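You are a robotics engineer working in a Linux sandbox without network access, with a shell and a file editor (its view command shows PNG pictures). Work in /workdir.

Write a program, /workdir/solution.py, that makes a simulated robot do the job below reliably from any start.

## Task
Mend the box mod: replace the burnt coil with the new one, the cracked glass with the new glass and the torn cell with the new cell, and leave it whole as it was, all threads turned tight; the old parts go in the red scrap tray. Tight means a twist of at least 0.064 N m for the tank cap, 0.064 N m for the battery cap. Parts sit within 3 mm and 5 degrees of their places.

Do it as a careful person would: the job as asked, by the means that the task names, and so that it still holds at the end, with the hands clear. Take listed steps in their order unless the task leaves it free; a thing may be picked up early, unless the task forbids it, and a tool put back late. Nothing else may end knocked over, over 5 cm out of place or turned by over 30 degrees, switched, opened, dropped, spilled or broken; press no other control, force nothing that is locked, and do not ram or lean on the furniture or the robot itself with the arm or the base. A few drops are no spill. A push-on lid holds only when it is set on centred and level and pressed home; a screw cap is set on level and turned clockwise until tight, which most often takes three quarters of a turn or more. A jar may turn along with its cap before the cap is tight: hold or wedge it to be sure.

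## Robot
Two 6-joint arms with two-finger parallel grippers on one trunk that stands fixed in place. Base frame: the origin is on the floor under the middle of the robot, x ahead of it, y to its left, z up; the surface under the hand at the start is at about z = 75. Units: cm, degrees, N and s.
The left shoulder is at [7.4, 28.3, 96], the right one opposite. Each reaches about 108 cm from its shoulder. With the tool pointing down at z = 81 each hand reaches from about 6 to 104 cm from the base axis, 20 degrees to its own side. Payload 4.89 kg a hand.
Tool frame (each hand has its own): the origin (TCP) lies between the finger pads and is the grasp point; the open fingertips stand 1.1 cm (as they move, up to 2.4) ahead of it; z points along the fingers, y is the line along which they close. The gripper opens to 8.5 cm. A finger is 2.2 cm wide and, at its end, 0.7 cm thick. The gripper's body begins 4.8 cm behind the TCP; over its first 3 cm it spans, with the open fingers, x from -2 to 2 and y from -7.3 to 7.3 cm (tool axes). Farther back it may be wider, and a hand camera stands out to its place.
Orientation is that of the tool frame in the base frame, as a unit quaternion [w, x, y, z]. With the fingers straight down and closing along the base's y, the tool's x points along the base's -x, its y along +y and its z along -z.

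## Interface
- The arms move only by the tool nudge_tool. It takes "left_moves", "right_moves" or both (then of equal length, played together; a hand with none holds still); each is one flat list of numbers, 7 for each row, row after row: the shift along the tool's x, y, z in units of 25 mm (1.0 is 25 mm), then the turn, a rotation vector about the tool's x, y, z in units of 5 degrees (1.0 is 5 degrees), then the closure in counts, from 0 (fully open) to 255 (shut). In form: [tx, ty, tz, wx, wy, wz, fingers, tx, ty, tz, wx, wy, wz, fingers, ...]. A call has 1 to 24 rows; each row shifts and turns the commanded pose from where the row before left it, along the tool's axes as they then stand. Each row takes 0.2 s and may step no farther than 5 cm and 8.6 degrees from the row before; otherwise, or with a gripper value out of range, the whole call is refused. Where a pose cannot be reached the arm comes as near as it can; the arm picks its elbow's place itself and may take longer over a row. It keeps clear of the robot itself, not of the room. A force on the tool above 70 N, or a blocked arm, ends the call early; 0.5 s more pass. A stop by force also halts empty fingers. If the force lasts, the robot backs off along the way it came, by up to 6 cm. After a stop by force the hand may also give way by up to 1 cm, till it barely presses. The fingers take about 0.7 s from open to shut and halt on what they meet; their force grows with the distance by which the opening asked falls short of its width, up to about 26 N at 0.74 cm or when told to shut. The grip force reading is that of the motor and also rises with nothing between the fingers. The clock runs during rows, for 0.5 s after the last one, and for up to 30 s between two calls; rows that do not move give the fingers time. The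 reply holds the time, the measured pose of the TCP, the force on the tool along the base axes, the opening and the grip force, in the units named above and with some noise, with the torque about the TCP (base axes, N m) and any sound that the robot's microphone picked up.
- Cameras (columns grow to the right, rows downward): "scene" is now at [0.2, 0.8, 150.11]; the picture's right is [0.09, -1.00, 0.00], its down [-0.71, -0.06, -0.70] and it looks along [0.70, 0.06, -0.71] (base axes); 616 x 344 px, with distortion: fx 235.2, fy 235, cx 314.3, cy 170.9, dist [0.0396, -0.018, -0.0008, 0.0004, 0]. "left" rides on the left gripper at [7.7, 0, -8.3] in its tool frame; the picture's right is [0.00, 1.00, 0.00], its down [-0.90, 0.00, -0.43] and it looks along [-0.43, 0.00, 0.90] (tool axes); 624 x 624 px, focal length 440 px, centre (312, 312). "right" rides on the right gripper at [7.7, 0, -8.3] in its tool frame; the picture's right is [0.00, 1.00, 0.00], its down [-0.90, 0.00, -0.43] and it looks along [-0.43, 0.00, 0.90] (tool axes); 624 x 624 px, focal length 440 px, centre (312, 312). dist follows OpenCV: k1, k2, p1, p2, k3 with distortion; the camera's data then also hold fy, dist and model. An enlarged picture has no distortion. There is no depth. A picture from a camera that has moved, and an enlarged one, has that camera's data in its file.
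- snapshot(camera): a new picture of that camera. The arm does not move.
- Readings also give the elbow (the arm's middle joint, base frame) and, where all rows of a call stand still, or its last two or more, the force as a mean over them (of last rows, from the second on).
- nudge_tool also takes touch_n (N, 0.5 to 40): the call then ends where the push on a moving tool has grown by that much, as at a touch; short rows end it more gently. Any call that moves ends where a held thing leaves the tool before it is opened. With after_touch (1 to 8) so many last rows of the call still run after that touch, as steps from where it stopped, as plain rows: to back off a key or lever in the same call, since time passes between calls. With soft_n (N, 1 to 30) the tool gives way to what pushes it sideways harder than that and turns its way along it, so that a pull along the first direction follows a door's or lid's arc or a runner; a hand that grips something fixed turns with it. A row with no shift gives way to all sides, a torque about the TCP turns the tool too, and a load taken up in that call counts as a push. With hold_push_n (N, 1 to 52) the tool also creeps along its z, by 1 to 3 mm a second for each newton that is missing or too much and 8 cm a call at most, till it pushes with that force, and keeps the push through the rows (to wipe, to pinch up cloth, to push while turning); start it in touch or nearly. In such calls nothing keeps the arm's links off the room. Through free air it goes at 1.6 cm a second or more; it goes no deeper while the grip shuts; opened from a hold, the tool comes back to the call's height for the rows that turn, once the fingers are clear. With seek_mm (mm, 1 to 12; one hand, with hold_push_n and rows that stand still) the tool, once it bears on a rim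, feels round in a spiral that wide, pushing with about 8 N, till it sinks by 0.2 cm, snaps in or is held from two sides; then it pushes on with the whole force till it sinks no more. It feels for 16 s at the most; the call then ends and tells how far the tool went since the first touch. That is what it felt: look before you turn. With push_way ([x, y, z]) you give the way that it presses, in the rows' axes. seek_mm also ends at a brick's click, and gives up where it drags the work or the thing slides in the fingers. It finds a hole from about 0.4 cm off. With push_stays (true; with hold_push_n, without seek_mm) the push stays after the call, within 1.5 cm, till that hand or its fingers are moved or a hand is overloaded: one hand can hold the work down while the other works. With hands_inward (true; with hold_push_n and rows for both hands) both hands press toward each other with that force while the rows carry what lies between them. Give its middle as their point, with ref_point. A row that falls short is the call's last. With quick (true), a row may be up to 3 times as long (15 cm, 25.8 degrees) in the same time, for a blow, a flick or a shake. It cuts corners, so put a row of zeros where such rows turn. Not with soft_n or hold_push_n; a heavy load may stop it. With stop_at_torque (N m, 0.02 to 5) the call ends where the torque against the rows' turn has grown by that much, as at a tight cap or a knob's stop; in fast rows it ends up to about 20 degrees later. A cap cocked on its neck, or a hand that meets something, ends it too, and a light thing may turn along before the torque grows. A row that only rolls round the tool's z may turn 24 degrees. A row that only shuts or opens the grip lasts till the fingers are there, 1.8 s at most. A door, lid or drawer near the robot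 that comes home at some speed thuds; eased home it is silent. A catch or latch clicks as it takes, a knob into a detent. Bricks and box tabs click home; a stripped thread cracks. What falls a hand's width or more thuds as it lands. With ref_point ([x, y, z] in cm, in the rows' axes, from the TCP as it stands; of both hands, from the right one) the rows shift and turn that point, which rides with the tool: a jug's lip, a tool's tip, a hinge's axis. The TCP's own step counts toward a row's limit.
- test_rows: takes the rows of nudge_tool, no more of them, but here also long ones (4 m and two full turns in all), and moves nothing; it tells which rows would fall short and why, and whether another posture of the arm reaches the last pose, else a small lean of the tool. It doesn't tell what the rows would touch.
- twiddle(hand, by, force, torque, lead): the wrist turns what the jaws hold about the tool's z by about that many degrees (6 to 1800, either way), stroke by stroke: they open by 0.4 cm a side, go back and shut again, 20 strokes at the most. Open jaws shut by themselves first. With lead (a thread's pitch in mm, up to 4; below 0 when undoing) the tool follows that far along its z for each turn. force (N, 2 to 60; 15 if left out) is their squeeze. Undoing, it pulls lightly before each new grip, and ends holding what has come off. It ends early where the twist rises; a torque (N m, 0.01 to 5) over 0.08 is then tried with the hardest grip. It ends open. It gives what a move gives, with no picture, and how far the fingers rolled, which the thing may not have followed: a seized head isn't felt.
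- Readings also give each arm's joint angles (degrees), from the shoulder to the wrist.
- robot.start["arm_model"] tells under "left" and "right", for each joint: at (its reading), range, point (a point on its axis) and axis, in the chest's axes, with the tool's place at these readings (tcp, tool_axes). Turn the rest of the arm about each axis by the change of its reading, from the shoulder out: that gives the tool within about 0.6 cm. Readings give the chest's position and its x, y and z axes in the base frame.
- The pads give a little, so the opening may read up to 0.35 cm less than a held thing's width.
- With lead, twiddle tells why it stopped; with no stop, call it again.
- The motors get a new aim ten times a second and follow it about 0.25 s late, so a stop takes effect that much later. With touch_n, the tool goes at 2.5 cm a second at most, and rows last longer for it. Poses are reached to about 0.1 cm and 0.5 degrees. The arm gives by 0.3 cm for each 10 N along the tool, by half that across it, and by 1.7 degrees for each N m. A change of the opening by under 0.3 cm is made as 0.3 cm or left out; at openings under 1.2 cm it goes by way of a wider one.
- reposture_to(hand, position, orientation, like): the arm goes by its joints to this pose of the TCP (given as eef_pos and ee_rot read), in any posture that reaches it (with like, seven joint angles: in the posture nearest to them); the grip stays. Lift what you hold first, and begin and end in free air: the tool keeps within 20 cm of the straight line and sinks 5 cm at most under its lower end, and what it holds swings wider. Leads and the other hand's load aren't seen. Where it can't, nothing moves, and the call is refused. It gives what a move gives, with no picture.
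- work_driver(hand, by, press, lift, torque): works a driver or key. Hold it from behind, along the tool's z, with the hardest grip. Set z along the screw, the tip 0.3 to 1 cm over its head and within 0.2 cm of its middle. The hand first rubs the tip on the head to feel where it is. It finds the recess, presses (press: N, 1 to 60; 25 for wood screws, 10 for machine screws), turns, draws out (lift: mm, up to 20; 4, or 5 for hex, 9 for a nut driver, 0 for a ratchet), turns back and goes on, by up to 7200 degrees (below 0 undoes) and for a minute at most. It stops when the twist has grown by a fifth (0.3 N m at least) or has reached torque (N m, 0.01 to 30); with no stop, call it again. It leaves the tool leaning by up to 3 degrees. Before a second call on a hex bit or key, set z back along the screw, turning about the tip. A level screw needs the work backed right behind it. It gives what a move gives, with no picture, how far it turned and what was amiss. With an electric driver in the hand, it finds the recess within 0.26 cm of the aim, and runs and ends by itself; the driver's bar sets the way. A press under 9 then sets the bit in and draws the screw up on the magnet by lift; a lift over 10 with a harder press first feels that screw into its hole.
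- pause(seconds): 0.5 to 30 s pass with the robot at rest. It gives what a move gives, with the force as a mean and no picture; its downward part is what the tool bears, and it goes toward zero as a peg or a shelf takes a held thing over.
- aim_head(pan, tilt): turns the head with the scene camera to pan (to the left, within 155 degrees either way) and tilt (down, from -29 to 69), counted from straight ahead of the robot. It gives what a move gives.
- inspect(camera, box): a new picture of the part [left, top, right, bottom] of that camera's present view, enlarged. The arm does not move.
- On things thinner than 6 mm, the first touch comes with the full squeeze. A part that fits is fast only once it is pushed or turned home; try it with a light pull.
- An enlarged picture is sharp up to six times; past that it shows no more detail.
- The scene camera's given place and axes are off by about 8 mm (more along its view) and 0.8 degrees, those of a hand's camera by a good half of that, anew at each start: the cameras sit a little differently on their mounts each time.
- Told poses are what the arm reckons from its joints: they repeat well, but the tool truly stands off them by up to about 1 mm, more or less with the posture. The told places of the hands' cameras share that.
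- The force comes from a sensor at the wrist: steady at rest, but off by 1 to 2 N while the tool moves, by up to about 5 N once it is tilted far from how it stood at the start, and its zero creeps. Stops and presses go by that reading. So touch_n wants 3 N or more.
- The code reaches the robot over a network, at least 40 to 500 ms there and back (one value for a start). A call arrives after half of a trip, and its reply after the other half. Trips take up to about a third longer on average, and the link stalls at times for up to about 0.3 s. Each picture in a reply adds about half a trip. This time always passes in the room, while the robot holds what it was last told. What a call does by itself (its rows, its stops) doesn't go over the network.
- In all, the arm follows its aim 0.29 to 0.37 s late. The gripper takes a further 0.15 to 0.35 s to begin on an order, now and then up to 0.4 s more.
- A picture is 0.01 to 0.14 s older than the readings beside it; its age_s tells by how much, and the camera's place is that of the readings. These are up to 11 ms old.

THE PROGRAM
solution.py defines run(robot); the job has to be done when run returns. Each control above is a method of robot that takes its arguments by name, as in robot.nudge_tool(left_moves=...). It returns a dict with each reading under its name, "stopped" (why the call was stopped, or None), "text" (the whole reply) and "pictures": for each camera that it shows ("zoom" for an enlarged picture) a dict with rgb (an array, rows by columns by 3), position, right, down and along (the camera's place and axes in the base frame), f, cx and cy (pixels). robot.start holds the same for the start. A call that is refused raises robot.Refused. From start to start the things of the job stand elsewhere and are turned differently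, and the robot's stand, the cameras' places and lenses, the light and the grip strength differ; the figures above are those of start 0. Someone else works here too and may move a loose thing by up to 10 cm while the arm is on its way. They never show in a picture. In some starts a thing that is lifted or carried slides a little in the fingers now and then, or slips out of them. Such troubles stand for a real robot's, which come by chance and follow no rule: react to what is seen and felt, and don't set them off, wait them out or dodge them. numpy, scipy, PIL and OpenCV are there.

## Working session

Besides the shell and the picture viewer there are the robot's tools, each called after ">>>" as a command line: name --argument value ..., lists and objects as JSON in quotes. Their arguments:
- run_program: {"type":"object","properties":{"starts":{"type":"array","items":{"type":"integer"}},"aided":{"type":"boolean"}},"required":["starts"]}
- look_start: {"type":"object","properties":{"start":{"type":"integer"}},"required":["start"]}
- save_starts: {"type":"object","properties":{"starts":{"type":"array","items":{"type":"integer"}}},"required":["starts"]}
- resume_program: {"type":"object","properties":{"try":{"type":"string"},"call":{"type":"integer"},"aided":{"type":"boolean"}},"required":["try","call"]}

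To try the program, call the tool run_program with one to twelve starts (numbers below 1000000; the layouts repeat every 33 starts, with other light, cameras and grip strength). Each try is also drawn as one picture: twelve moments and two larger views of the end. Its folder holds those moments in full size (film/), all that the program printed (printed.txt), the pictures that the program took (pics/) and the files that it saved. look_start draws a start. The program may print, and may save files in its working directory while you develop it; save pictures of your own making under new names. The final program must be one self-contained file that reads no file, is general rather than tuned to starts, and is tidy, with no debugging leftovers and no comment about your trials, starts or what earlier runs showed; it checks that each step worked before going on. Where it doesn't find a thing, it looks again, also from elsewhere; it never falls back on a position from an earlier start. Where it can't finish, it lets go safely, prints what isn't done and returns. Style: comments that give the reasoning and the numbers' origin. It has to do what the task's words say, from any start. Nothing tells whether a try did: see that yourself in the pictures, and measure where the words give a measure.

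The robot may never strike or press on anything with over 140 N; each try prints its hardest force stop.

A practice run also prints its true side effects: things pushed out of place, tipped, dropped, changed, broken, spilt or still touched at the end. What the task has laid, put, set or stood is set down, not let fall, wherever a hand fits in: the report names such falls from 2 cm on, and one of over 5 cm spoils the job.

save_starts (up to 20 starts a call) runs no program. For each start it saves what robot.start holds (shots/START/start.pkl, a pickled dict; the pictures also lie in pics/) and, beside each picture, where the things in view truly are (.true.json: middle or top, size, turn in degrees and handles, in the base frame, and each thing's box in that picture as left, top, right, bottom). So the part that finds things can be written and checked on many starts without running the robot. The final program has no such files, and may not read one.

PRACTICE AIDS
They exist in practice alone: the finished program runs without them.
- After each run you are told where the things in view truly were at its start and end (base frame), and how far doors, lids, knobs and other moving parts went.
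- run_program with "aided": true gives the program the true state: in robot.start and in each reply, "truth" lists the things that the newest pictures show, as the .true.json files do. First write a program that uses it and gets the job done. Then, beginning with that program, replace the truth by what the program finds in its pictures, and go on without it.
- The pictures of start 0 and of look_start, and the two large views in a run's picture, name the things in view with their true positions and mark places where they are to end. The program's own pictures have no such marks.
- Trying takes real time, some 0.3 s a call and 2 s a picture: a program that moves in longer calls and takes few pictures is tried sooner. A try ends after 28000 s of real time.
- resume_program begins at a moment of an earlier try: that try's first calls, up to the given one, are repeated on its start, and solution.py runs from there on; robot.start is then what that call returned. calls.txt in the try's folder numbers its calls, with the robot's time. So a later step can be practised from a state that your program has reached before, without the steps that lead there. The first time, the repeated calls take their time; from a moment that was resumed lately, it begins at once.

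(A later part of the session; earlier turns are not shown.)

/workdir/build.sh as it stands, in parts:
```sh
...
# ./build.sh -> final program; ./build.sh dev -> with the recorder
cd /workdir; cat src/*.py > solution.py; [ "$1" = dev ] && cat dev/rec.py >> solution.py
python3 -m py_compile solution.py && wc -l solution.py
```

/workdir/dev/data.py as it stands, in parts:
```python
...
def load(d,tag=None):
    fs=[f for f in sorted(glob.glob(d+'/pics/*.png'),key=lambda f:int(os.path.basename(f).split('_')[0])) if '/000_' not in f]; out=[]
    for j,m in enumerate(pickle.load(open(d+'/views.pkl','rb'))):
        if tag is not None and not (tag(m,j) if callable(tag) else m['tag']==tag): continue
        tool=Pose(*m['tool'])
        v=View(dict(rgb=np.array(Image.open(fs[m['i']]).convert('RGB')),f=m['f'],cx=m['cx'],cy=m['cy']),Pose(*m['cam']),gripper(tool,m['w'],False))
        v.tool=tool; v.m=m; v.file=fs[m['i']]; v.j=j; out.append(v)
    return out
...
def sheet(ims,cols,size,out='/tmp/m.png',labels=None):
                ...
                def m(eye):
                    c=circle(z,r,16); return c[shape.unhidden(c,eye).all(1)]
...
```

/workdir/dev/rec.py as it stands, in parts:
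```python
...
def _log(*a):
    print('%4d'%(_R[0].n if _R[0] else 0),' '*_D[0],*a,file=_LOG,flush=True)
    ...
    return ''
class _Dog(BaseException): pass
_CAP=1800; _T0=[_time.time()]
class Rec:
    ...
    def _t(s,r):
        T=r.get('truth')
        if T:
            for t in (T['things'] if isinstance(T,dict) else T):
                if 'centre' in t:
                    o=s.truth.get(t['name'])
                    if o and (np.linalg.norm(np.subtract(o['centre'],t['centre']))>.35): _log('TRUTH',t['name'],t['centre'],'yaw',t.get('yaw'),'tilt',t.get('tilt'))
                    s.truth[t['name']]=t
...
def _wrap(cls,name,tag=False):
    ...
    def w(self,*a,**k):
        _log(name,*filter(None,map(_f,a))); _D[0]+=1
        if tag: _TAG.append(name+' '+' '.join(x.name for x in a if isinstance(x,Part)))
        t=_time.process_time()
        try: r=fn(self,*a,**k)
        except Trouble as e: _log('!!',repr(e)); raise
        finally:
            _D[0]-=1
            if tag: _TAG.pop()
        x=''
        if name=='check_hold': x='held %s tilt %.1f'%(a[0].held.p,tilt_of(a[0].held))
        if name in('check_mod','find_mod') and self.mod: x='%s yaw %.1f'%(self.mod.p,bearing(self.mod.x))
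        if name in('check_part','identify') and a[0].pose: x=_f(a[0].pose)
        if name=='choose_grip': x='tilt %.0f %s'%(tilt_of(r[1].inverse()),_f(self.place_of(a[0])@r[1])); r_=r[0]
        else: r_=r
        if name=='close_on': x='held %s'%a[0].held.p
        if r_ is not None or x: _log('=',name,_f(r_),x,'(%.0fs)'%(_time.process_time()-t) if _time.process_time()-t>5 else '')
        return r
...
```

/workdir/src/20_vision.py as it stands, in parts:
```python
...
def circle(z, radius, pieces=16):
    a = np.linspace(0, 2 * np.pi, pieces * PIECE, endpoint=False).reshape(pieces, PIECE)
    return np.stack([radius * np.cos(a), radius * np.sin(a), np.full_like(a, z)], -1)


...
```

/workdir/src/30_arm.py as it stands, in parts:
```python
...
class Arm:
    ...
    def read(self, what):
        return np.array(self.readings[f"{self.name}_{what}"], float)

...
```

>>> run_program --starts '[0,1,2,16]' --aided true

```text
start 0: the program ran to its end; ended at 607 s after 319 calls; force stops 0; side effects: none; picture: runs/025_start0/film.png
truly, at the start (base frame, cm): new glass middle [80.0, 26.9, 76.7], turned -86.0 degrees; new cell middle [72.1, 13.6, 78.5], turned 78.0 degrees; new coil middle [69.0, 21.4, 75.6], turned -19.0 degrees; tank cap middle [74.8, 4.7, 88.0], turned -90.0 degrees; battery cap middle [74.8, 0.9, 84.5], turned -90.0 degrees; cracked glass middle [74.8, 4.7, 85.9], turned -90.0 degrees; scrap tray top [76.2, -14.7, 75.7], turned -99.0 degrees; red scrap tray middle [76.2, -14.7, 76.5], turned -99.0 degrees; box mod middle [74.8, 2.8, 80.5], turned -90.0 degrees; service cradle middle [74.8, 2.8, 77.0], turned -90.0 degrees; new parts holder middle [74.8, 22.0, 76.3], turned -90.0 degrees; puff tester's pump knob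 middle [87.1, -44.0, 78.2], slid to -0.0 (shut 0.0, open 7.8); 12 V socket switch middle [96.4, 46.2, 80.7], turned to -12.0 degrees (shut -12.0, open 12.0)
truly, at the end (base frame, cm): new glass middle [74.8, 4.6, 85.9], turned 18.0 degrees; new cell middle [72.1, 13.6, 78.5], turned 78.0 degrees; new coil middle [74.8, 4.7, 85.2], turned 39.0 degrees; tank cap middle [74.8, 4.7, 88.0], turned -87.0 degrees; battery cap middle [74.8, 0.9, 84.5], turned -90.0 degrees; cracked glass middle [76.8, -11.1, 77.1], turned -119.0 degrees; scrap tray top [76.2, -14.7, 75.7], turned -99.0 degrees; battery test key middle [77.6, -63.4, 78.2], slid to -0.0 (shut 0.0, open 0.2)
truly, parts that move: puff tester's pump knob slides from 0 (shut) to 78 (open) mm: -0 at the start, -0 to -0 on the way, -0 at the end; 12 V socket switch turns from -12 (shut) to 12 (open) degrees: -12 at the start, -12 to -12 on the way, -12 at the end; blister cover turns from 0 (shut) to 120 (open) degrees: -0 at the start, -0 to -0 on the way, -0 at the end; kit box right flap turns from 0 (shut) to 100 (open) degrees: 14 at the start, 14 to 14 on the way, 14 at the end; battery test key slides from 0 (shut) to 2 (open) mm: -0 at the start, -0 to -0 on the way, -0 at the end
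The new coil sits 0.00 cm over its place.
Trying again: the new glass is not where it was.
The new glass sits inf cm over its place.
The tank cap takes 0.16 N m after 722 degrees.
The tank cap sits 0.03 cm over its place.
Stopped: the fingers have no room to turn the battery cap. Not done: take off the battery cap, scrap the torn cell, fit the new cell, screw on the battery cap, check the cracked glass in the tray, check the burnt coil in the tray, check the torn cell in the tray.
calls 319 pictures 50 time 607 cpu 39 wall 273

start 1: the program ran to its end; ended at 507 s after 251 calls; force stops 0; side effects: none; picture: runs/025_start1/film.png
truly, at the start (base frame, cm): new glass middle [77.0, 10.9, 76.6], turned -1.0 degrees; new cell middle [73.9, 30.2, 78.2], turned 28.0 degrees; new coil middle [85.7, 22.1, 75.9], turned -107.0 degrees; tank cap middle [79.8, 4.7, 88.0], turned -90.0 degrees; battery cap middle [79.8, 0.9, 84.5], turned -90.0 degrees; cracked glass middle [79.8, 4.7, 85.9], turned -90.0 degrees; scrap tray top [81.6, -15.4, 75.7], turned -90.0 degrees; new parts holder middle [79.8, 22.0, 76.3], turned -90.0 degrees; red scrap tray middle [81.6, -15.4, 76.5], turned -90.0 degrees; box mod middle [79.8, 2.8, 80.5], turned -90.0 degrees
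truly, at the end (base frame, cm): new glass middle [74.8, 10.8, 76.4], turned -91.0 degrees; new cell middle [73.9, 30.2, 78.2], turned 28.0 degrees; new coil middle [79.8, 4.7, 85.2], turned 131.0 degrees; tank cap middle [65.8, -5.3, 76.9], turned 180.0 degrees; battery cap middle [79.8, 0.9, 84.5], turned -90.0 degrees; cracked glass middle [81.6, -11.8, 77.1], turned -104.0 degrees; scrap tray top [81.6, -15.4, 75.7], turned -90.0 degrees
truly, parts that move: 12 V socket switch turns from -12 (shut) to 12 (open) degrees: -12 at the start, -12 to -12 on the way, -12 at the end; puff tester's pump knob slides from 0 (shut) to 78 (open) mm: -0 at the start, -0 to -0 on the way, -0 at the end; blister cover turns from 0 (shut) to 120 (open) degrees: -0 at the start, -0 to -0 on the way, -0 at the end; outlet B switch turns from -12 (shut) to 12 (open) degrees: -12 at the start, -12 to -12 on the way, -12 at the end
Trying again: the burnt coil is not where it was.
The new coil sits 0.02 cm over its place.
Trying again: the new glass is not in the fingers.
Stopped: no hand can get at the new glass. Not done: fit the new glass, screw on the tank cap, take off the battery cap, scrap the torn cell, fit the new cell, screw on the battery cap, check the cracked glass in the tray, check the burnt coil in the tray, check the torn cell in the tray.
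calls 251 pictures 46 time 507 cpu 34 wall 217

start 2: the program ran to its end; ended at 924 s after 494 calls; force stops 0; side effects: none; picture: runs/025_start2/film.png
truly, at the start (base frame, cm): new glass middle [89.9, 19.1, 76.7], turned -165.0 degrees; new cell middle [79.0, 28.8, 78.2], turned -58.0 degrees; new coil middle [78.9, 18.0, 75.6], turned 166.0 degrees; tank cap middle [84.8, 4.7, 88.0], turned -90.0 degrees; battery cap middle [84.8, 0.9, 84.5], turned -90.0 degrees; cracked glass middle [84.8, 4.7, 85.9], turned -90.0 degrees; scrap tray top [86.6, -20.0, 75.7], turned -103.0 degrees; red scrap tray middle [86.6, -20.0, 76.5], turned -103.0 degrees; new parts holder middle [86.0, 24.7, 76.3], turned -94.0 degrees
truly, at the end (base frame, cm): new glass middle [89.9, 19.1, 76.7], turned -165.0 degrees; new cell middle [79.0, 28.8, 78.2], turned -58.0 degrees; new coil middle [78.9, 18.0, 75.6], turned 166.0 degrees; tank cap middle [70.8, -5.2, 76.9], turned 180.0 degrees; battery cap middle [84.8, 0.9, 84.5], turned -90.0 degrees; cracked glass middle [86.5, -19.9, 77.1], turned 144.0 degrees; scrap tray top [86.6, -20.0, 75.7], turned -103.0 degrees
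truly, parts that move: puff tester's pump knob slides from 0 (shut) to 78 (open) mm: -0 at the start, -0 to -0 on the way, -0 at the end; blister cover turns from 0 (shut) to 120 (open) degrees: -0 at the start, -0 to -0 on the way, -0 at the end; kit box right flap turns from 0 (shut) to 100 (open) degrees: 14 at the start, 14 to 14 on the way, 14 at the end
Trying again: the cracked glass is not in the fingers.
Trying again: the cracked glass is not where it was.
Trying again: the burnt coil is not where it was.
Stopped: the burnt coil was not found. Not done: scrap the burnt coil, fit the new coil, fit the new glass, screw on the tank cap, take off the battery cap, scrap the torn cell, fit the new cell, screw on the battery cap, check the cracked glass in the tray, check the burnt coil in the tray, check the torn cell in the tray.
calls 494 pictures 134 time 924 cpu 121 wall 443

start 16: the program ran to its end; ended at 269 s after 156 calls; force stops 0; side effects: none; picture: runs/025_start16/film.png
truly, at the start (base frame, cm): new glass middle [85.8, 15.8, 76.6], turned 35.0 degrees; new cell middle [84.6, 5.3, 78.2], turned 20.0 degrees; new coil middle [91.9, -1.7, 75.9], turned 165.0 degrees; tank cap middle [89.8, -10.3, 88.0], turned -90.0 degrees; battery cap middle [89.8, -14.1, 84.5], turned -90.0 degrees; cracked glass middle [89.8, -10.3, 85.9], turned -90.0 degrees; scrap tray top [92.3, -35.7, 75.7], turned -88.0 degrees; box mod middle [89.8, -12.2, 80.5], turned -90.0 degrees; red scrap tray middle [92.3, -35.7, 76.5], turned -88.0 degrees
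truly, at the end (base frame, cm): new glass middle [85.8, 15.8, 76.6], turned 35.0 degrees; new cell middle [84.6, 5.3, 78.2], turned 20.0 degrees; new coil middle [91.9, -1.7, 75.9], turned 165.0 degrees; tank cap middle [71.7, -16.2, 76.9], turned 150.0 degrees; battery cap middle [89.8, -14.1, 84.5], turned -90.0 degrees; burnt coil middle [92.4, -39.1, 77.0], turned -135.0 degrees; cracked glass middle [92.2, -32.0, 77.1], turned -120.0 degrees; scrap tray top [92.3, -35.7, 75.7], turned -88.0 degrees
truly, parts that move: blister cover turns from 0 (shut) to 120 (open) degrees: -0 at the start, -0 to -0 on the way, -0 at the end; near tobacco pack's tray slides from 0 (shut) to 78 (open) mm: 0 at the start, 0 to 0 on the way, 0 at the end
Stopped: no hand can get at the new coil. Not done: fit the new coil, fit the new glass, screw on the tank cap, take off the battery cap, scrap the torn cell, fit the new cell, screw on the battery cap, check the cracked glass in the tray, check the burnt coil in the tray, check the torn cell in the tray.
calls 156 pictures 33 time 269 cpu 22 wall 132
```

```bash
cd /workdir; cat > lg.sh <<'EOF'
#!/bin/bash
# lg.sh run from to [all]  -> compact log
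f=$(ls -d runs/$1*|head -1)/log.txt
if [ "$4" = all ]; then awk -v a=$2 -v b=$3 '$1>=a && $1<=b' $f
else awk -v a=$2 -v b=$3 '$1>=a && $1<=b' $f | grep -v '^ *[0-9]* *\. ' | grep -v -E '^ *[0-9]+ +(check_hold|check_mod|fit_block|choose_grip|let_go|lift|close_on|comes_free) '; fi | sed -E 's/  +/ /g; s/\[ /[/g' | cut -c1-${W:-150}
EOF
chmod +x lg.sh; cat dev/data.py; ./lg.sh 025_start2 60 200
```

```text
import glob,pickle,time,sys,os
from PIL import Image
exec(''.join(open(f).read() for f in sorted(glob.glob('src/[1234]*.py'))))
np.set_printoptions(precision=2,suppress=True,linewidth=200)
def load(d,tag=None):
    fs=[f for f in sorted(glob.glob(d+'/pics/*.png'),key=lambda f:int(os.path.basename(f).split('_')[0])) if '/000_' not in f]; out=[]
    for j,m in enumerate(pickle.load(open(d+'/views.pkl','rb'))):
        if tag is not None and not (tag(m,j) if callable(tag) else m['tag']==tag): continue
        tool=Pose(*m['tool'])
        v=View(dict(rgb=np.array(Image.open(fs[m['i']]).convert('RGB')),f=m['f'],cx=m['cx'],cy=m['cy']),Pose(*m['cam']),gripper(tool,m['w'],False))
        v.tool=tool; v.m=m; v.file=fs[m['i']]; v.j=j; out.append(v)
    return out
SETS=sorted(glob.glob('runs/019_*')+glob.glob('runs/02[01]_*'),key=lambda d:int(d.split('start')[1])%33)
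def sheet(ims,cols,size,out='/tmp/m.png',labels=None):
    rows=(len(ims)+cols-1)//cols; M=np.zeros((rows*size,cols*size,3),np.uint8)
    for i,im in enumerate(ims):
        im=np.clip(im,0,255).astype(np.uint8)
        if im.ndim==2: im=np.dstack([im]*3)
        t=cv2.resize(im,(size,size),interpolation=cv2.INTER_AREA)
        if labels: cv2.putText(t,str(labels[i]),(2,12),0,.42,(255,255,0),1)
        M[i//cols*size:(i//cols+1)*size,i%cols*size:(i%cols+1)*size]=t
    Image.fromarray(M).save(out)
def overlay(v,model,pose,col=(255,0,255),im=None,r=1):
    im=np.clip(v.rgb,0,255).astype(np.uint8).copy() if im is None else im
    p=v.visible(model,pose)
    if len(p):
        for u in v.project(pose@p).reshape(-1,2): cv2.circle(im,(int(round(u[0]*8)),int(round(u[1]*8))),8*r,col,-1,cv2.LINE_AA,3)
    return im
def crop(v,im,P,rad):
    u=v.project(np.array(P,float)); h=int(rad*v.scale(np.array(P,float))); return cv2.getRectSubPix(im,(2*h,2*h),(float(u[0]),float(u[1])))
def dims(cases,shape,span=.06):
    """cases: [(views,pose)] -> suggested corrections of each corner"""
    for z,r,*_ in shape.profile:
        if r<=0: continue
        A=[];g=[];w=[]
        for vs,pose in cases:
            for v in vs:
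                def m(eye):
                    c=circle(z,r,16); return c[shape.unhidden(c,eye).all(1)]
                p=v.visible(m,pose)
                if not len(p): continue
                sc=v.scale(pose.p); u=v.project(pose@p); gap,wt=v.nearest_edges(pose@p,max(2,round(span*sc)))
                J=[((v.project(pose@(p+.01*d))-u)*v.normals(u)).sum(-1).mean(-1)/(.01*sc) for d in(Z,unit(p*[1,1,0]))]
                A.append(np.array(J).T); g.append(gap/sc); w.append(wt)
        if not A: print('  ',z,r,'unseen'); continue
        A,g,w=np.vstack(A),np.hstack(g),np.hstack(w); x=np.zeros(2)
        for s in(.04,.03,.02,.015,.01,.01,.01):
            t=w/(s*s+(g-A@x)**2)**2*s*s; x=np.linalg.solve((A.T*t)@A+np.eye(2)*400,A.T@(t*g))
        print('   (%.2f,%.2f) -> (%.3f,%.3f) n %d share %.2f'%(z,r,z+x[0],r+x[1],len(g),np.mean(w*(abs(g-A@x)<.015))))
 62 fit (v14) found 0.41 moved [-0.04 -0.03 0. ] 
 62 = check_mod None [84.79 2.69 74.99] yaw -0.2 
 67 = close_on None held [0. 0. 2.04] 
 67 unscrew tank cap
 67 swing_room left tank cap
 67 = swing_room (14.79 149.79) 
 92 TRUTH tank cap [84.8, 4.7, 88.7] yaw -1.0 tilt 0
 93 = comes_free True 
 94 TRUTH tank cap [84.8, 4.7, 89.8] yaw -1.0 tilt 0
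 96 fit (v15) found 0.53 moved [0.06 -0.03 0.04] paint 1.00
 96 = check_hold None held [-0.03 0. 1.89] tilt 0.3 
 96 set_down tank cap ()
 97 TRUTH tank cap [70.8, -5.3, 91.5] yaw -180.0 tilt 0
 98 TRUTH tank cap [70.8, -5.3, 80.0] yaw -180.0 tilt 0
 100 fit (v16) found 0.64 moved [-0.03 0.02 0.07] paint 1.00
 100 = check_hold None held [0. 0. 1.83] tilt 1.2 
 101 TRUTH tank cap [70.9, -5.2, 77.9] yaw 180.0 tilt 1
 102 TRUTH tank cap [70.8, -5.3, 76.9] yaw 180.0 tilt 1
 104 = let_go P[70.77 -5.32 76.93] z[-0.01 0. 1. ] 
 104 = set_aside True 
 104 scrap cracked glass
 104 = choose_grip left tilt 0 P[84.8 4.59 88.08] z[0. 0. -1.] 
 108 fit (v17) found 0.38 moved [-0.02 -0.03 0. ] 
 108 = check_mod None [84.71 2.68 74.99] yaw -0.6 
 112 = close_on None held [-0.03 0. 2.21] 
 113 TRUTH cracked glass [84.8, 4.6, 87.0] yaw -90.0 tilt 0
 114 = comes_free True 
 115 TRUTH cracked glass [84.8, 4.6, 88.3] yaw -90.0 tilt 0
 117 fit (v18) found 0.77 moved [0. 0.02 -0.02] paint 0.59
 117 = check_hold None held [-0.05 0. 2.23] tilt 0.2 
 117 set_down cracked glass ()
 118 TRUTH cracked glass [62.8, -1.3, 79.5] yaw 166.0 tilt 0
 120 fit (v19) found 0.75 moved [0.01 -0. -0.01] paint 0.65
 120 = check_hold None held [-0.06 -0. 2.24] tilt 0.3 
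 121 TRUTH cracked glass [62.8, -1.3, 77.5] yaw 166.0 tilt 0
 122 TRUTH cracked glass [62.8, -1.2, 76.4] yaw 166.0 tilt 0
 124 = let_go P[62.85 -1.31 76.34] z[0. 0. 1.] 
 124 check_part cracked glass left
 126 fit (v20) found 0.85 moved [-0.05 0.01 -0.03] paint 0.40
 126 = check_part None P[62.81 -1.3 76.36] z[0. -0. 1.] 
 126 = scrap False 
 126 scrap cracked glass
 126 = choose_grip right tilt 0 P[62.81 -1.3 78.55] z[-0. 0. -1.] 
 129 check_part cracked glass right
 131 fit (v21) found 0.82 moved [-0.07 -0.06 -0. ] paint 0.36
 131 = check_part None P[62.83 -1.26 76.36] z[0. 0. 1.] 
 136 !! Mishap('the cracked glass is not in the fingers')
 136 !! Mishap('the cracked glass is not in the fingers')
 136 find cracked glass
 137 TRUTH cracked glass [59.9, -2.9, 99.1] yaw 166.0 tilt 0
 138 TRUTH cracked glass [59.8, -3.0, 76.4] yaw 159.0 tilt 0
 140 identify cracked glass [51.62 -3.71 76.99]
 146 fit (v23 v24) found 0.37 moved [-0.01 -0. -0.01] paint 0.88
 146 fit (v23 v24) found 0.36 moved [-0.03 0.01 0.03] paint 0.89
 146 = identify True P[49.85 -0.39 76.26] z[0.93 0. 0.36] 
 146 scrap cracked glass
 146 = choose_grip right tilt -90 P[49.4 -0.39 77.43] z[0.36 0. -0.93] 
 148 check_part cracked glass right
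 150 fit (v25) found 0.17 moved [-0.02 -0.01 0. ] paint 0.48
 150 !! Mishap('the cracked glass is not where it was')
 150 !! Mishap('the cracked glass is not where it was')
 150 !! Mishap('the cracked glass is not where it was')
 150 find cracked glass
 154 identify cracked glass [60.15 -3.19 76.99]
 160 fit (v27 v28) found 0.79 moved [0.01 0.01 -0.02] paint 0.37
 160 fit (v27 v28) found 0.78 moved [0.01 0.01 -0.02] paint 0.37
 160 = identify True P[59.79 -3. 76.45] z[0. -0. 1.] 
 160 scrap cracked glass
 160 = choose_grip right tilt 0 P[59.79 -3. 78.64] z[-0. 0. -1.] 
 162 check_part cracked glass right
 164 fit (v29) found 0.82 moved [0.01 0.02 -0.03] paint 0.36
 164 = check_part None P[59.79 -2.98 76.42] z[-0. 0. 1.] 
 172 = close_on None held [0.02 -0. 2.19] 
 173 TRUTH cracked glass [59.8, -2.9, 78.3] yaw 159.0 tilt 0
 175 fit (v30) found 0.83 moved [0.03 0.01 -0.05] paint 0.46
 175 = check_hold None held [-0.01 0. 2.24] tilt -0.1 
 175 set_down cracked glass ()
 176 TRUTH cracked glass [86.1, -19.9, 82.1] yaw 159.0 tilt 0
 178 fit (v31) found 0.90 moved [0.25 -0.07 0. ] 
 178 = fit_block True 
 178 fit (v31) found 0.56 moved [-0. -0. 0.01] paint 0.94
 178 = check_hold None held [-0.01 -0. 2.23] tilt -0.0 
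 179 TRUTH cracked glass [86.6, -19.8, 82.1] yaw 144.0 tilt 0
 181 fit (v32) found 0.80 moved [-0.01 0.04 0. ] 
 181 = fit_block True 
 181 fit (v32) found 0.53 moved [0. 0. -0.01] paint 0.95
 181 = check_hold None held [-0.01 -0. 2.23] tilt 0.0 
 182 TRUTH cracked glass [86.5, -19.8, 78.2] yaw 144.0 tilt 0
 183 TRUTH cracked glass [86.5, -19.9, 77.1] yaw 144.0 tilt 0
 185 = let_go P[86.48 -19.93 77.1 ] z[0. 0.01 1. ] 
 185 check_part cracked glass right
 187 fit (v33) found 0.86 moved [-0.02 -0.04 0.01] paint 0.95
 187 = check_part None P[86.46 -19.96 77.11] z[0. 0. 1.] 
 187 = scrap True (6s)
 187 scrap burnt coil
 187 = choose_grip left tilt 0 P[84.73 4.58 87.66] z[0. 0. -1.] 
 192 fit (v34) found 0.43 moved [0.01 -0. 0. ] 
 192 = check_mod None [84.75 2.7 74.99] yaw -1.1 
 197 = close_on None held [-0.01 0. 2.7 ] 
 198 TRUTH burnt coil [84.8, 4.7, 86.4] yaw -90.0 tilt 0
 199 = comes_free True 
```

```bash
cd /workdir; ./lg.sh 025_start2 131 139 all; ./lg.sh 025_start2 162 173 all | grep ' \. '; ./lg.sh 025_start2 200 262 | grep -v "= check_hold\|fit_block"; echo; ./lg.sh 025_start1 120 260 | grep -v "= check_hold\|fit_block" | grep -n -B12 -A6 '!!' | cut -d- -f2- | head -90
```

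```text
 131 fit (v21) found 0.82 moved [-0.07 -0.06 -0. ] paint 0.36
 131 = check_part None P[62.83 -1.26 76.36] z[0. 0. 1.] 
 132 . r 1 [62.88, -1.29, 80.35] F [0.1, -0.1, -0.4] Tz -0.01 w 3.65 0.1 
 133 . r 10 touch_=4 [62.86, -1.24, 78.52] F [-0.2, -0.4, -0.2] Tz 0.02 w 3.65 0.0 
 134 . r 1 [62.83, -1.25, 78.69] F [-0.3, -0.7, -0.3] Tz 0.01 w 3.65 0.0 
 136 . r 1 [62.84, -1.24, 78.7] F [-0.3, -0.4, -0.5] Tz 0.01 w 2.43 2.8 
 136 !! Mishap('the cracked glass is not in the fingers')
 136 !! Mishap('the cracked glass is not in the fingers')
 136 find cracked glass
 137 TRUTH cracked glass [59.9, -2.9, 99.1] yaw 166.0 tilt 0
 137 . r 8 [59.92, -2.93, 101.41] F [0.6, 0.2, -0.7] Tz 0.01 w 2.43 2.3 
 138 TRUTH cracked glass [59.8, -3.0, 76.4] yaw 159.0 tilt 0
 138 . r 1 [59.86, -2.93, 101.4] F [0.1, 0.3, -0.5] Tz 0.02 w 8.48 0.1 heard: thud
 162 . r 1 [59.77, -3.02, 81.66] F [0.4, -0.2, -0.7] Tz 0.02 w 3.65 0.0 
 165 . r 1 [59.75, -3.02, 80.38] F [0.2, 0.1, -0.5] Tz 0.01 w 3.65 0.1 
 166 . r 9 touch_=4 [59.87, -2.91, 78.59] F [0.2, 0.3, -0.2] Tz 0.03 w 3.65 0.0 
 167 . r 1 [59.78, -3.04, 78.76] F [-0.5, 0.1, -0.7] Tz 0.01 w 3.65 0.1 
 168 . r 1 [59.79, -2.89, 78.59] F [0.1, 0.0, 0.0] Tz 0.02 w 3.65 0.0 
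 169 . r 1 [59.87, -3.04, 78.81] F [-0.1, 0.3, -0.5] Tz 0.0 w 3.65 0.1 
 170 . r 1 [59.76, -3.0, 78.6] F [0.5, 0.2, 0.0] Tz 0.0 w 3.65 0.1 
 172 . r 1 [59.78, -2.92, 78.61] F [0.4, 0.3, -0.1] Tz 0.02 w 2.5 17.1 
 173 . r 6 touch_=15 [59.79, -2.91, 80.56] F [0.4, 0.2, -0.8] Tz 0.01 w 2.5 17.1 
 202 fit (v35) found 0.39 moved [0. 0.02 0.01] paint 0.36
 202 set_down burnt coil ()
 203 TRUTH burnt coil [62.7, -5.3, 79.6] yaw 152.0 tilt 8
 205 fit (v36) found 0.46 moved [-0.05 0.03 -0.03] paint 0.16
 206 TRUTH burnt coil [62.6, -5.1, 77.6] yaw 151.0 tilt 8
 207 TRUTH burnt coil [62.6, -5.1, 76.4] yaw 151.0 tilt 8
 209 = let_go P[62.74 -5.29 76.09] z[0. 0. 1.] 
 209 check_part burnt coil left
 211 fit (v37) found 0.78 moved [-0.03 -0. 0.01] paint 0.28
 211 !! Mishap('the burnt coil is not where it was')
 211 !! Mishap('the burnt coil is not where it was')
 211 find burnt coil
 215 identify burnt coil [52.09 -15.43 76.99]
 221 fit (v39 v40) found 0.20 moved [-0.02 -0. 0. ] paint 0.89
 221 fit (v39 v40) found 0.18 moved [-0. -0.01 -0.03] paint 0.87
 221 = identify False 
 221 identify burnt coil [51.94 4.79 76.99]
 229 fit (v41 v42) found 0.14 moved [0.01 -0.01 -0.04] paint 0.87
 229 fit (v41 v42) found 0.15 moved [-0.01 -0.01 0.01] paint 0.86
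 229 = identify False 
 229 identify burnt coil [52.03 -7.35 76.99]
 235 fit (v43 v44) found 0.25 moved [-0.03 0.01 0.01] paint 0.85
 235 fit (v43 v44) found 0.16 moved [-0.01 0. -0.05] paint 0.84
 235 = identify False 
 238 identify burnt coil [85.74 -5.96 76.99]
 244 fit (v46 v47) found 0.35 moved [0.02 0.01 -0.08] paint 0.00
 244 fit (v46 v47) found 0.34 moved [0.02 0.01 -0.07] paint 0.00
 244 = identify False 
 244 identify burnt coil [85.64 -18.34 76.99]
 250 fit (v48 v49) found 0.25 moved [-0.02 0.02 0.02] paint 0.98
 250 fit (v48 v49) found 0.24 moved [0. -0. -0.] paint 0.97
 250 = identify False 
 254 identify burnt coil [82.76 -6.12 76.99]
 260 fit (v51 v52) found 0.42 moved [-0.02 -0.01 -0.02] paint 0.00
 260 fit (v51 v52) found 0.42 moved [-0.01 -0.01 -0.01] paint 0.00
 260 = identify False 
 260 identify burnt coil [78.03 17.41 76.99]

 152 fit (v23) found 0.60 moved [0. -0.02 0.04] paint 0.27
 152 set_down burnt coil ()
 153 TRUTH burnt coil [81.6, -18.9, 81.9] yaw -90.0 tilt 1
 155 fit (v24) found 0.77 moved [0.01 0.11 0. ] 
 155 fit (v24) found 0.45 moved [0. -0.01 0.04] paint 0.11
 158 fit (v25) found 0.78 moved [0.02 -0.01 0. ] 
 158 fit (v25) found 0.46 moved [-0. -0.01 0.01] paint 0.15
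 159 TRUTH burnt coil [81.7, -18.7, 77.9] yaw -105.0 tilt 1
 160 TRUTH burnt coil [81.7, -18.7, 77.0] yaw -105.0 tilt 1
 162 = let_go P[81.66 -18.75 77.1 ] z[-0. 0.01 1. ] 
 162 check_part burnt coil right
 164 fit (v26) found 0.72 moved [0.01 -0.08 0.01] paint 0.22
37: 164 !! Mishap('the burnt coil is not where it was')
38: 164 !! Mishap('the burnt coil is not where it was')
 164 find burnt coil
 168 identify burnt coil [81.88 -11.62 77.01]
 174 fit (v28 v29) found 0.34 moved [-0.01 -0. -0.03] paint 0.94
 174 fit (v28 v29) found 0.34 moved [-0.01 0.01 0.02] paint 0.98
 174 = identify True P[81.3 -12. 76.27] z[0.08 0.07 0.99] 
 174 scrap burnt coil
-
 220 press_coil left
 226 height_on_mod new coil left
 228 fit (v36) found 0.63 moved [0.02 -0.02 0. ] 
 228 = check_mod None [79.83 2.75 75.01] yaw 0.1 
 228 fit (v36) found 0.73 moved [0. -0.01 0.06] paint 0.86
 228 = height_on_mod 0.02 
 228 = fit True 
 228 fit new glass
 228 = choose_grip left tilt 140 P[76.99 12.57 77.82] z[-0.01 -0.77 -0.64] 
 230 check_part new glass left
 232 fit (v37) found 0.92 moved [-0.02 -0. -0. ] paint 0.90
 232 = check_part None P[76.95 10.9 76.57] z[-0.01 -1. -0. ] 
90: 240 !! Mishap('the new glass is not in the fingers')
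91: 240 !! Mishap('the new glass is not in the fingers')
 240 find new glass
 241 TRUTH new glass [73.6, 10.9, 99.4] yaw -78.0 tilt 139
 242 TRUTH new glass [74.8, 10.8, 76.4] yaw -91.0 tilt 99
 244 identify new glass [74.78 10.63 77.01]
 250 fit (v39 v40) found 0.78 moved [0.01 0.03 -0.08] paint 0.75
 250 fit (v39 v40) found 0.81 moved [0.01 0.03 -0.08] paint 0.75
 250 = identify True P[74.83 10.79 76.41] z[0.99 -0.05 0.15] 
 250 fit new glass
100: 250 !! Trouble('no hand can get at the new glass')
101: 250 !! Trouble('no hand can get at the new glass')
102: 250 !! Trouble('no hand can get at the new glass')
```

```bash
cd /workdir; export OMP_NUM_THREADS=1 OPENBLAS_NUM_THREADS=1; cat > dev/vv.py <<'EOF'
# vv.py cols size run:idx[r] ...   (r = raw, no overlay)
exec(open('dev/data.py').read())
cols,size=int(sys.argv[1]),int(sys.argv[2]); ims=[]; labs=[]
for a in sys.argv[3:]:
    run,idx=a.split(':'); d=glob.glob('runs/'+run)[0]
    for i in idx.split(','):
        raw=i.endswith('r'); i=int(i.rstrip('r')); v=load(d,lambda m,j:j==i)[0]
        im=np.clip(v.rgb,0,255).astype(np.uint8).copy()
        if not raw:
            fits=v.m['fits']; fits=fits if len(fits)<4 else [max(fits,key=lambda f:f[1])]
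            for k,(u,f,_) in enumerate(fits):
                for q in u[::2]: cv2.circle(im,(int(round(q[0]*8)),int(round(q[1]*8))),12,[(255,0,255),(0,255,0),(0,255,255)][k],-1,cv2.LINE_AA,3)
        ims.append(im); labs.append('%s:%d %s'%(run.split('start')[-1],i,v.m['tag'][:24]))
sheet(ims,cols,size,labels=labs)
EOF
./lg.sh 025_start0 195 260 | grep -v "= check_hold\|fit_block" | head -48; python3 dev/vv.py 4 330 025_start2:20r,37r,36,38r,23,33r 025_start1:26r,28
```

```text
 199 height_on_mod new coil left
 201 fit (v31) found 0.61 moved [-0.01 0.03 0. ] 
 201 = check_mod None [74.79 2.78 75.04] yaw -0.2 
 201 fit (v31) found 0.71 moved [0. -0.01 0.04] paint 0.73
 201 = height_on_mod 0.00 
 201 = fit True 
 201 fit new glass
 201 = choose_grip left tilt 0 P[80.01 26.89 78.92] z[-0. 0. -1.] 
 202 TRUTH new glass [82.1, 21.5, 76.7] yaw -85.0 tilt 0
 203 TRUTH new glass [83.4, 18.1, 76.7] yaw -85.0 tilt 0
 203 check_part new glass left
 205 fit (v32) found 0.32 moved [0.01 -0.02 -0. ] paint 0.00
 205 !! Mishap('the new glass is not where it was')
 205 !! Mishap('the new glass is not where it was')
 205 !! Mishap('the new glass is not where it was')
 205 find new glass
 209 identify new glass [83.47 18.07 77.04]
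 213 TRUTH tobacco cartridge [103.9, 17.7, 75.9] yaw 53.0 tilt 90
 214 TRUTH tobacco cartridge [103.2, 16.9, 75.9] yaw 53.0 tilt 90
 214 TRUTH tobacco cartridge [103.9, 17.7, 75.9] yaw 53.0 tilt 90
 215 TRUTH tobacco cartridge [103.2, 16.9, 75.9] yaw 53.0 tilt 90
 215 TRUTH tobacco cartridge [103.9, 17.7, 75.9] yaw 53.0 tilt 90
 215 fit (v34 v35) found 0.77 moved [-0. -0. 0.01] paint 0.73
 215 fit (v34 v35) found 0.83 moved [0. -0.01 0.01] paint 0.73
 215 = identify True P[83.37 18.11 76.73] z[0. -0. 1.] 
 215 fit new glass
 215 = choose_grip left tilt 0 P[83.37 18.11 78.91] z[-0. 0. -1.] 
 216 TRUTH tobacco cartridge [103.2, 16.9, 75.9] yaw 53.0 tilt 90
 216 TRUTH tobacco cartridge [103.9, 17.7, 75.9] yaw 53.0 tilt 90
 217 TRUTH tobacco cartridge [103.2, 16.9, 75.9] yaw 53.0 tilt 90
 217 TRUTH tobacco cartridge [103.9, 17.7, 75.9] yaw 53.0 tilt 90
 217 check_part new glass left
 218 TRUTH tobacco cartridge [103.2, 16.9, 75.9] yaw 53.0 tilt 90
 218 TRUTH tobacco cartridge [103.9, 17.7, 75.9] yaw 53.0 tilt 90
 219 TRUTH tobacco cartridge [103.2, 16.9, 75.9] yaw 53.0 tilt 90
 219 TRUTH tobacco cartridge [103.9, 17.7, 75.9] yaw 53.0 tilt 90
 219 fit (v36) found 0.88 moved [0.03 0.01 -0.02] paint 0.50
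 219 = check_part None P[83.4 18.13 76.71] z[0. -0. 1.] 
 220 TRUTH tobacco cartridge [103.2, 16.9, 75.9] yaw 53.0 tilt 90
 220 TRUTH tobacco cartridge [103.9, 17.7, 75.9] yaw 53.0 tilt 90
 221 TRUTH tobacco cartridge [103.2, 16.9, 75.9] yaw 53.0 tilt 90
 221 TRUTH tobacco cartridge [103.9, 17.7, 75.9] yaw 53.0 tilt 90
 222 TRUTH tobacco cartridge [103.2, 16.9, 75.9] yaw 53.0 tilt 90
 222 TRUTH tobacco cartridge [103.9, 17.7, 75.9] yaw 53.0 tilt 90
 223 TRUTH tobacco cartridge [103.2, 16.9, 75.9] yaw 53.0 tilt 90
 223 TRUTH tobacco cartridge [103.9, 17.7, 75.9] yaw 53.0 tilt 90
 224 TRUTH tobacco cartridge [103.2, 16.9, 75.9] yaw 53.0 tilt 90
 224 TRUTH tobacco cartridge [103.9, 17.7, 75.9] yaw 53.0 tilt 90
```

View /tmp/m.png

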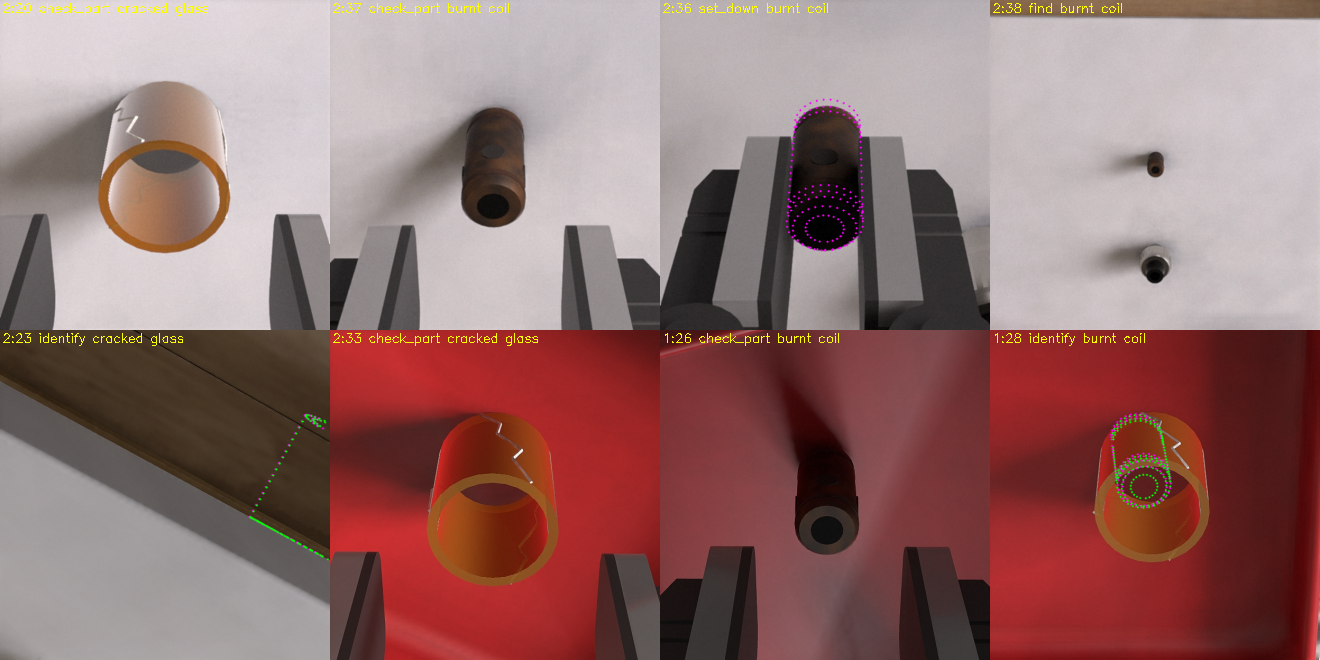

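```bash
cd /workdir; export OMP_NUM_THREADS=1 OPENBLAS_NUM_THREADS=1; python3 - <<'EOF'
s=open('dev/rec.py').read()
s=s.replace("if 'centre' in t:\n","if 'centre' in t and t['name'] in _NAMES:\n")
s=s.replace("class _Dog(","_NAMES=('new glass','new cell','new coil','tank cap','battery cap','cracked glass','burnt coil','torn cell','red scrap tray','box mod','service cradle','new parts holder')\nclass _Dog(")
s=s.replace("        except Trouble as e: _log('!!',repr(e)); raise","        except Trouble as e:\n            if not hasattr(e,'seen'): _log('!!',repr(e))\n            e.seen=1; raise")
open('dev/rec.py','w').write(s)
EOF
./lg.sh 025_start0 225 320 | grep -v "tobacco\|= check_hold\|fit_block" | head -30; cat dev/t_search.py; python3 - <<'EOF'
import pickle
v=pickle.load(open('/workdir/runs/025_start0/views.pkl','rb'))
print(sorted(v[-1]['truth'].keys()))
print([(j,m['tag']) for j,m in enumerate(v)][28:])
EOF
```

```text
 227 = close_on None held [-0.02 0. 2.28] 
 228 TRUTH new glass [83.4, 18.0, 78.7] yaw -86.0 tilt 0
 230 fit (v37) found 0.80 moved [0.01 -0. 0.03] paint 0.59
 230 lower_onto_mod new glass 0.00
 231 TRUTH new glass [74.7, 4.7, 91.0] yaw 18.0 tilt 1
 233 fit (v38) found 0.94 moved [0. 0. -0.01] paint 0.42
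 233 fit (v38) found 0.59 moved [0. -0.01 0. ] 
 233 = check_mod None [74.82 2.79 75.04] yaw -0.2 
 234 TRUTH new glass [74.8, 4.7, 88.3] yaw 18.0 tilt 1
 239 TRUTH new glass [74.8, 4.6, 85.9] yaw 18.0 tilt 0
 241 = let_go P[74.8 4.62 85.9 ] z[0. 0. 1.] 
 241 height_on_mod new glass left
 243 fit (v39) found 0.36 moved [-0.03 0.01 0. ] 
 243 = check_mod None [74.81 2.74 75.04] yaw 0.1 
 243 fit (v39) found 0.91 moved [-0.01 0.02 0.01] paint 0.29
 243 = height_on_mod inf 
 243 = fit True 
 243 fit tank cap
 243 = choose_grip left tilt 0 P[60.75 -5.19 78.76] z[-0. -0. -1.] 
 245 check_part tank cap left
 247 fit (v40) found 0.59 moved [-0.03 0.02 -0. ] paint 0.93
 247 = check_part None P[60.72 -5.17 76.96] z[0. -0. 1.] 
 255 = close_on None held [0.05 0. 1.85] 
 256 TRUTH tank cap [60.7, -5.2, 78.9] yaw 155.0 tilt 0
 258 fit (v41) found 0.67 moved [-0.02 0.01 0.04] paint 1.00
 258 lower_onto_mod tank cap 0.25
 259 TRUTH tank cap [74.8, 4.7, 92.1] yaw -85.0 tilt 2
 261 fit (v42) found 0.59 moved [-0. 0.03 0.02] paint 0.80
 261 fit (v42) found 0.37 moved [-0.04 0.01 0. ] 
 261 = check_mod None [74.78 2.77 75.04] yaw -0.2 
exec(open('dev/data.py').read())
n=sys.argv[1]; shape={'new coil':coil_shape(None,'red'),'new glass':glass_shape('pale blue'),'new cell':cell_shape('green')}[n]
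ims=[];L=[];out={}
for d in SETS:
    vs=load(d,n); P=vs[0].m['point']; t=time.time()
    pose,found=search(vs,shape,P+[.7,-.9,0],1.6,[75.15,76.7])
    e,p=likeness(vs,shape,pose,.03); x=''
    if n=='new coil':
        a,b=ports_show(vs,pose),ports_show(vs,pose@FLIP); x=f'ports {a:.2f} {b:.2f}'
        if b>a: pose=pose@FLIP
    print(d.split('start')[1].rjust(2),pose.p-P,'el %.1f az %.0f'%(90-angle_between(pose.z,Z),bearing(pose.z)),'found %.2f e %.2f p %.2f t %.1f'%(found,e[0],p[0],time.time()-t),x)
    ims.append(crop(vs[1],overlay(vs[1],shape.edges,pose),P,shape.half+1)); L.append(d.split('start')[1]); out[d]=(pose.p,pose.R)
pickle.dump(out,open(f'/tmp/{n}.pkl','wb')); sheet(ims,7,260,labels=L,out=f'/tmp/{n[4:]}.png')
['12 V socket switch', 'USB plug', "assembled e-cigarette's battery", 'bare white battery', 'battery cap', 'blister card', 'blister cover', 'box mod', 'burnt coil', 'charging lead', 'charging tip', 'cracked glass', 'disposable e-cigarette', 'kit box right flap', 'mains adapter', 'new cell', 'new coil', 'new glass', 'new parts holder', "puff tester's pump knob", 'red scrap tray', 'service cradle', 'tank cap', 'tobacco cartridge', 'tobacco cartridge pack']
[(28, 'check_part new coil'), (29, 'lift new coil'), (30, 'lower_onto_mod new coil'), (31, 'height_on_mod new coil'), (32, 'check_part new glass'), (33, 'find new glass'), (34, 'identify new glass'), (35, 'identify new glass'), (36, 'check_part new glass'), (37, 'lift new glass'), (38, 'lower_onto_mod new glass'), (39, 'height_on_mod new glass'), (40, 'check_part tank cap'), (41, 'lift tank cap'), (42, 'lower_onto_mod tank cap'), (43, 'height_on_mod tank cap'), (44, 'close_on battery cap')]
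```

```bash
cd /workdir; export OMP_NUM_THREADS=1 OPENBLAS_NUM_THREADS=1; ls /tmp/*.pkl; (python3 dev/t_search.py 'new coil' > /tmp/a.txt; python3 dev/t_search.py 'new cell' > /tmp/c.txt) & python3 dev/t_search.py 'new glass' > /tmp/b.txt; wait; paste <(awk '{print $1}' /tmp/a.txt) <(grep -o 'el .*p [0-9.]*' /tmp/a.txt | sed 's/ t .*//;s/ e [0-9.]*//') <(grep -o 'el .*p [0-9.]*' /tmp/b.txt| sed 's/ e [0-9.]*//') <(grep -o 'el .*p [0-9.]*' /tmp/c.txt| sed 's/ e [0-9.]*//'); cp /tmp/new*.pkl dev/; python3 - <<'EOF'
import pickle
v=pickle.load(open('/workdir/runs/021_start16/views.pkl','rb'))
print(v[-1].keys()); print(v[-1]['truth'])
EOF
```

```text
/tmp/new cell.pkl
/tmp/new coil.pkl
/tmp/new glass.pkl
/tmp/sfm.pkl
33	el 0.2 az -19 found 0.88 p 1.00	el -90.0 az 146 found 0.89 p 0.58	el 89.7 az -148 found 0.74 p 0.82
1	el 0.2 az -107 found 0.82 p 1.00	el -0.0 az 89 found 0.77 p 0.87	el 89.9 az 19 found 0.68 p 0.79
2	el 0.4 az 166 found 0.79 p 1.00	el -89.9 az -120 found 0.84 p 0.63	el 89.6 az 135 found 0.82 p 0.95
3	el 0.1 az -161 found 0.77 p 1.00	el -89.9 az 158 found 0.63 p 0.64	el 0.1 az 180 found 0.71 p 0.96
4	el 0.4 az -33 found 0.90 p 1.00	el -0.0 az -177 found 0.78 p 0.82	el 89.9 az -95 found 0.69 p 0.84
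5	el 0.2 az -167 found 0.83 p 1.00	el -0.0 az 178 found 0.71 p 0.84	el 89.6 az 144 found 0.73 p 0.92
6	el 0.0 az 2 found 0.90 p 1.00	el 89.8 az -12 found 0.78 p 0.71	el 89.9 az -129 found 0.75 p 0.83
7	el 0.4 az -73 found 0.87 p 1.00	el -89.9 az 124 found 0.90 p 0.83	el 0.4 az 172 found 0.67 p 0.99
8	el 1.6 az -19 found 0.61 p 0.86	el 89.9 az -84 found 0.61 p 0.62	el 89.6 az -166 found 0.59 p 0.96
9	el 0.4 az 175 found 0.76 p 1.00	el 89.6 az 131 found 0.86 p 0.67	el 89.9 az 47 found 0.75 p 0.85
10	el 0.4 az -91 found 0.78 p 1.00	el 89.7 az -37 found 0.58 p 0.70	el 89.7 az 66 found 0.79 p 0.96
11	el 0.0 az 130 found 0.88 p 1.00	el -89.9 az 155 found 0.83 p 0.76	el 0.1 az 177 found 0.76 p 0.97
12	el -0.2 az 86 found 0.86 p 0.94	el -89.9 az -74 found 0.80 p 0.70	el 89.7 az 121 found 0.85 p 0.96
13	el 0.7 az 114 found 0.91 p 1.00	el -89.9 az 44 found 0.77 p 0.78	el 89.7 az -92 found 0.76 p 0.81
14	el 0.5 az -150 found 0.90 p 1.00	el -0.0 az 146 found 0.80 p 0.90	el 89.7 az 164 found 0.81 p 0.75
15	el 0.2 az 48 found 0.91 p 1.00	el -89.9 az -140 found 0.83 p 0.47	el 89.8 az 116 found 0.76 p 0.54
16	el -0.1 az 165 found 0.86 p 1.00	el 78.3 az 179 found 0.65 p 0.75	el 89.6 az -159 found 0.75 p 0.96
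17	el 1.1 az -21 found 0.68 p 0.95	el -0.0 az -5 found 0.69 p 0.86	el 89.7 az 171 found 0.75 p 0.91
18	el -0.5 az -155 found 0.68 p 1.00	el 89.8 az -160 found 0.62 p 0.58	el 89.9 az 2 found 0.68 p 0.84
19	el 0.3 az 161 found 0.90 p 1.00	el 89.8 az 159 found 0.73 p 0.60	el 89.9 az 153 found 0.68 p 0.90
dict_keys(['i', 'n', 'hand', 'f', 'cx', 'cy', 'cam', 'tool', 'w', 'point', 'radius', 'tag', 'truth'])
{'new glass': ([85.8, 15.8, 76.6], 35.0, 12), 'new cell': ([84.6, 5.3, 78.2], 20.0, 0), 'new coil': ([91.9, -1.7, 75.9], 165.0, 90), 'tank cap': ([89.8, -10.3, 88.0], -90.0, 0), 'battery cap': ([89.8, -14.1, 84.5], -90.0, 0), 'cracked glass': ([89.8, -10.3, 85.9], -90.0, 0), 'box mod': ([89.8, -12.2, 80.5], -90.0, 0), 'red scrap tray': ([92.3, -35.7, 76.5], -88.0, 0), 'new parts holder': ([92.2, 8.1, 76.3], -77.0, 0), '12 V socket switch': ([111.4, 31.2, 80.7], None, None), 'outlet B switch': ([111.4, 40.0, 80.7], None, None), 'service cradle': ([89.8, -12.2, 77.0], -90.0, 0), "puff tester's pump knob": ([102.1, -59.0, 78.2], None, None), 'charging lead': ([110.0, 5.2, 75.5], None, None), 'mains adapter': ([114.3, 3.4, 76.5], -124.0, 90), 'USB plug': ([112.4, -0.8, 75.8], -123.0, 90), "assembled e-cigarette's cartridge": ([112.8, -7.2, 75.8], 178.0, 90), "assembled e-cigarette's atomiser": ([112.7, -9.0, 75.8], 178.0, 90), 'tobacco cartridge pack': ([118.4, 2.1, 76.0], -127.0, 0), "near tobacco pack's tray": ([118.4, 2.1, 75.6], None, None), "assembled e-cigarette's battery": ([112.6, -13.0, 75.8], 178.0, 90), 'blister cover': ([118.1, -26.1, 76.0], None, None), 'disposable e-cigarette': ([118.1, -26.0, 75.8], 88.0, 90), 'blister card': ([118.9, -27.2, 75.3], -92.0, 0), 'bare white battery': ([116.4, -14.3, 75.8], 176.0, 90)}
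```

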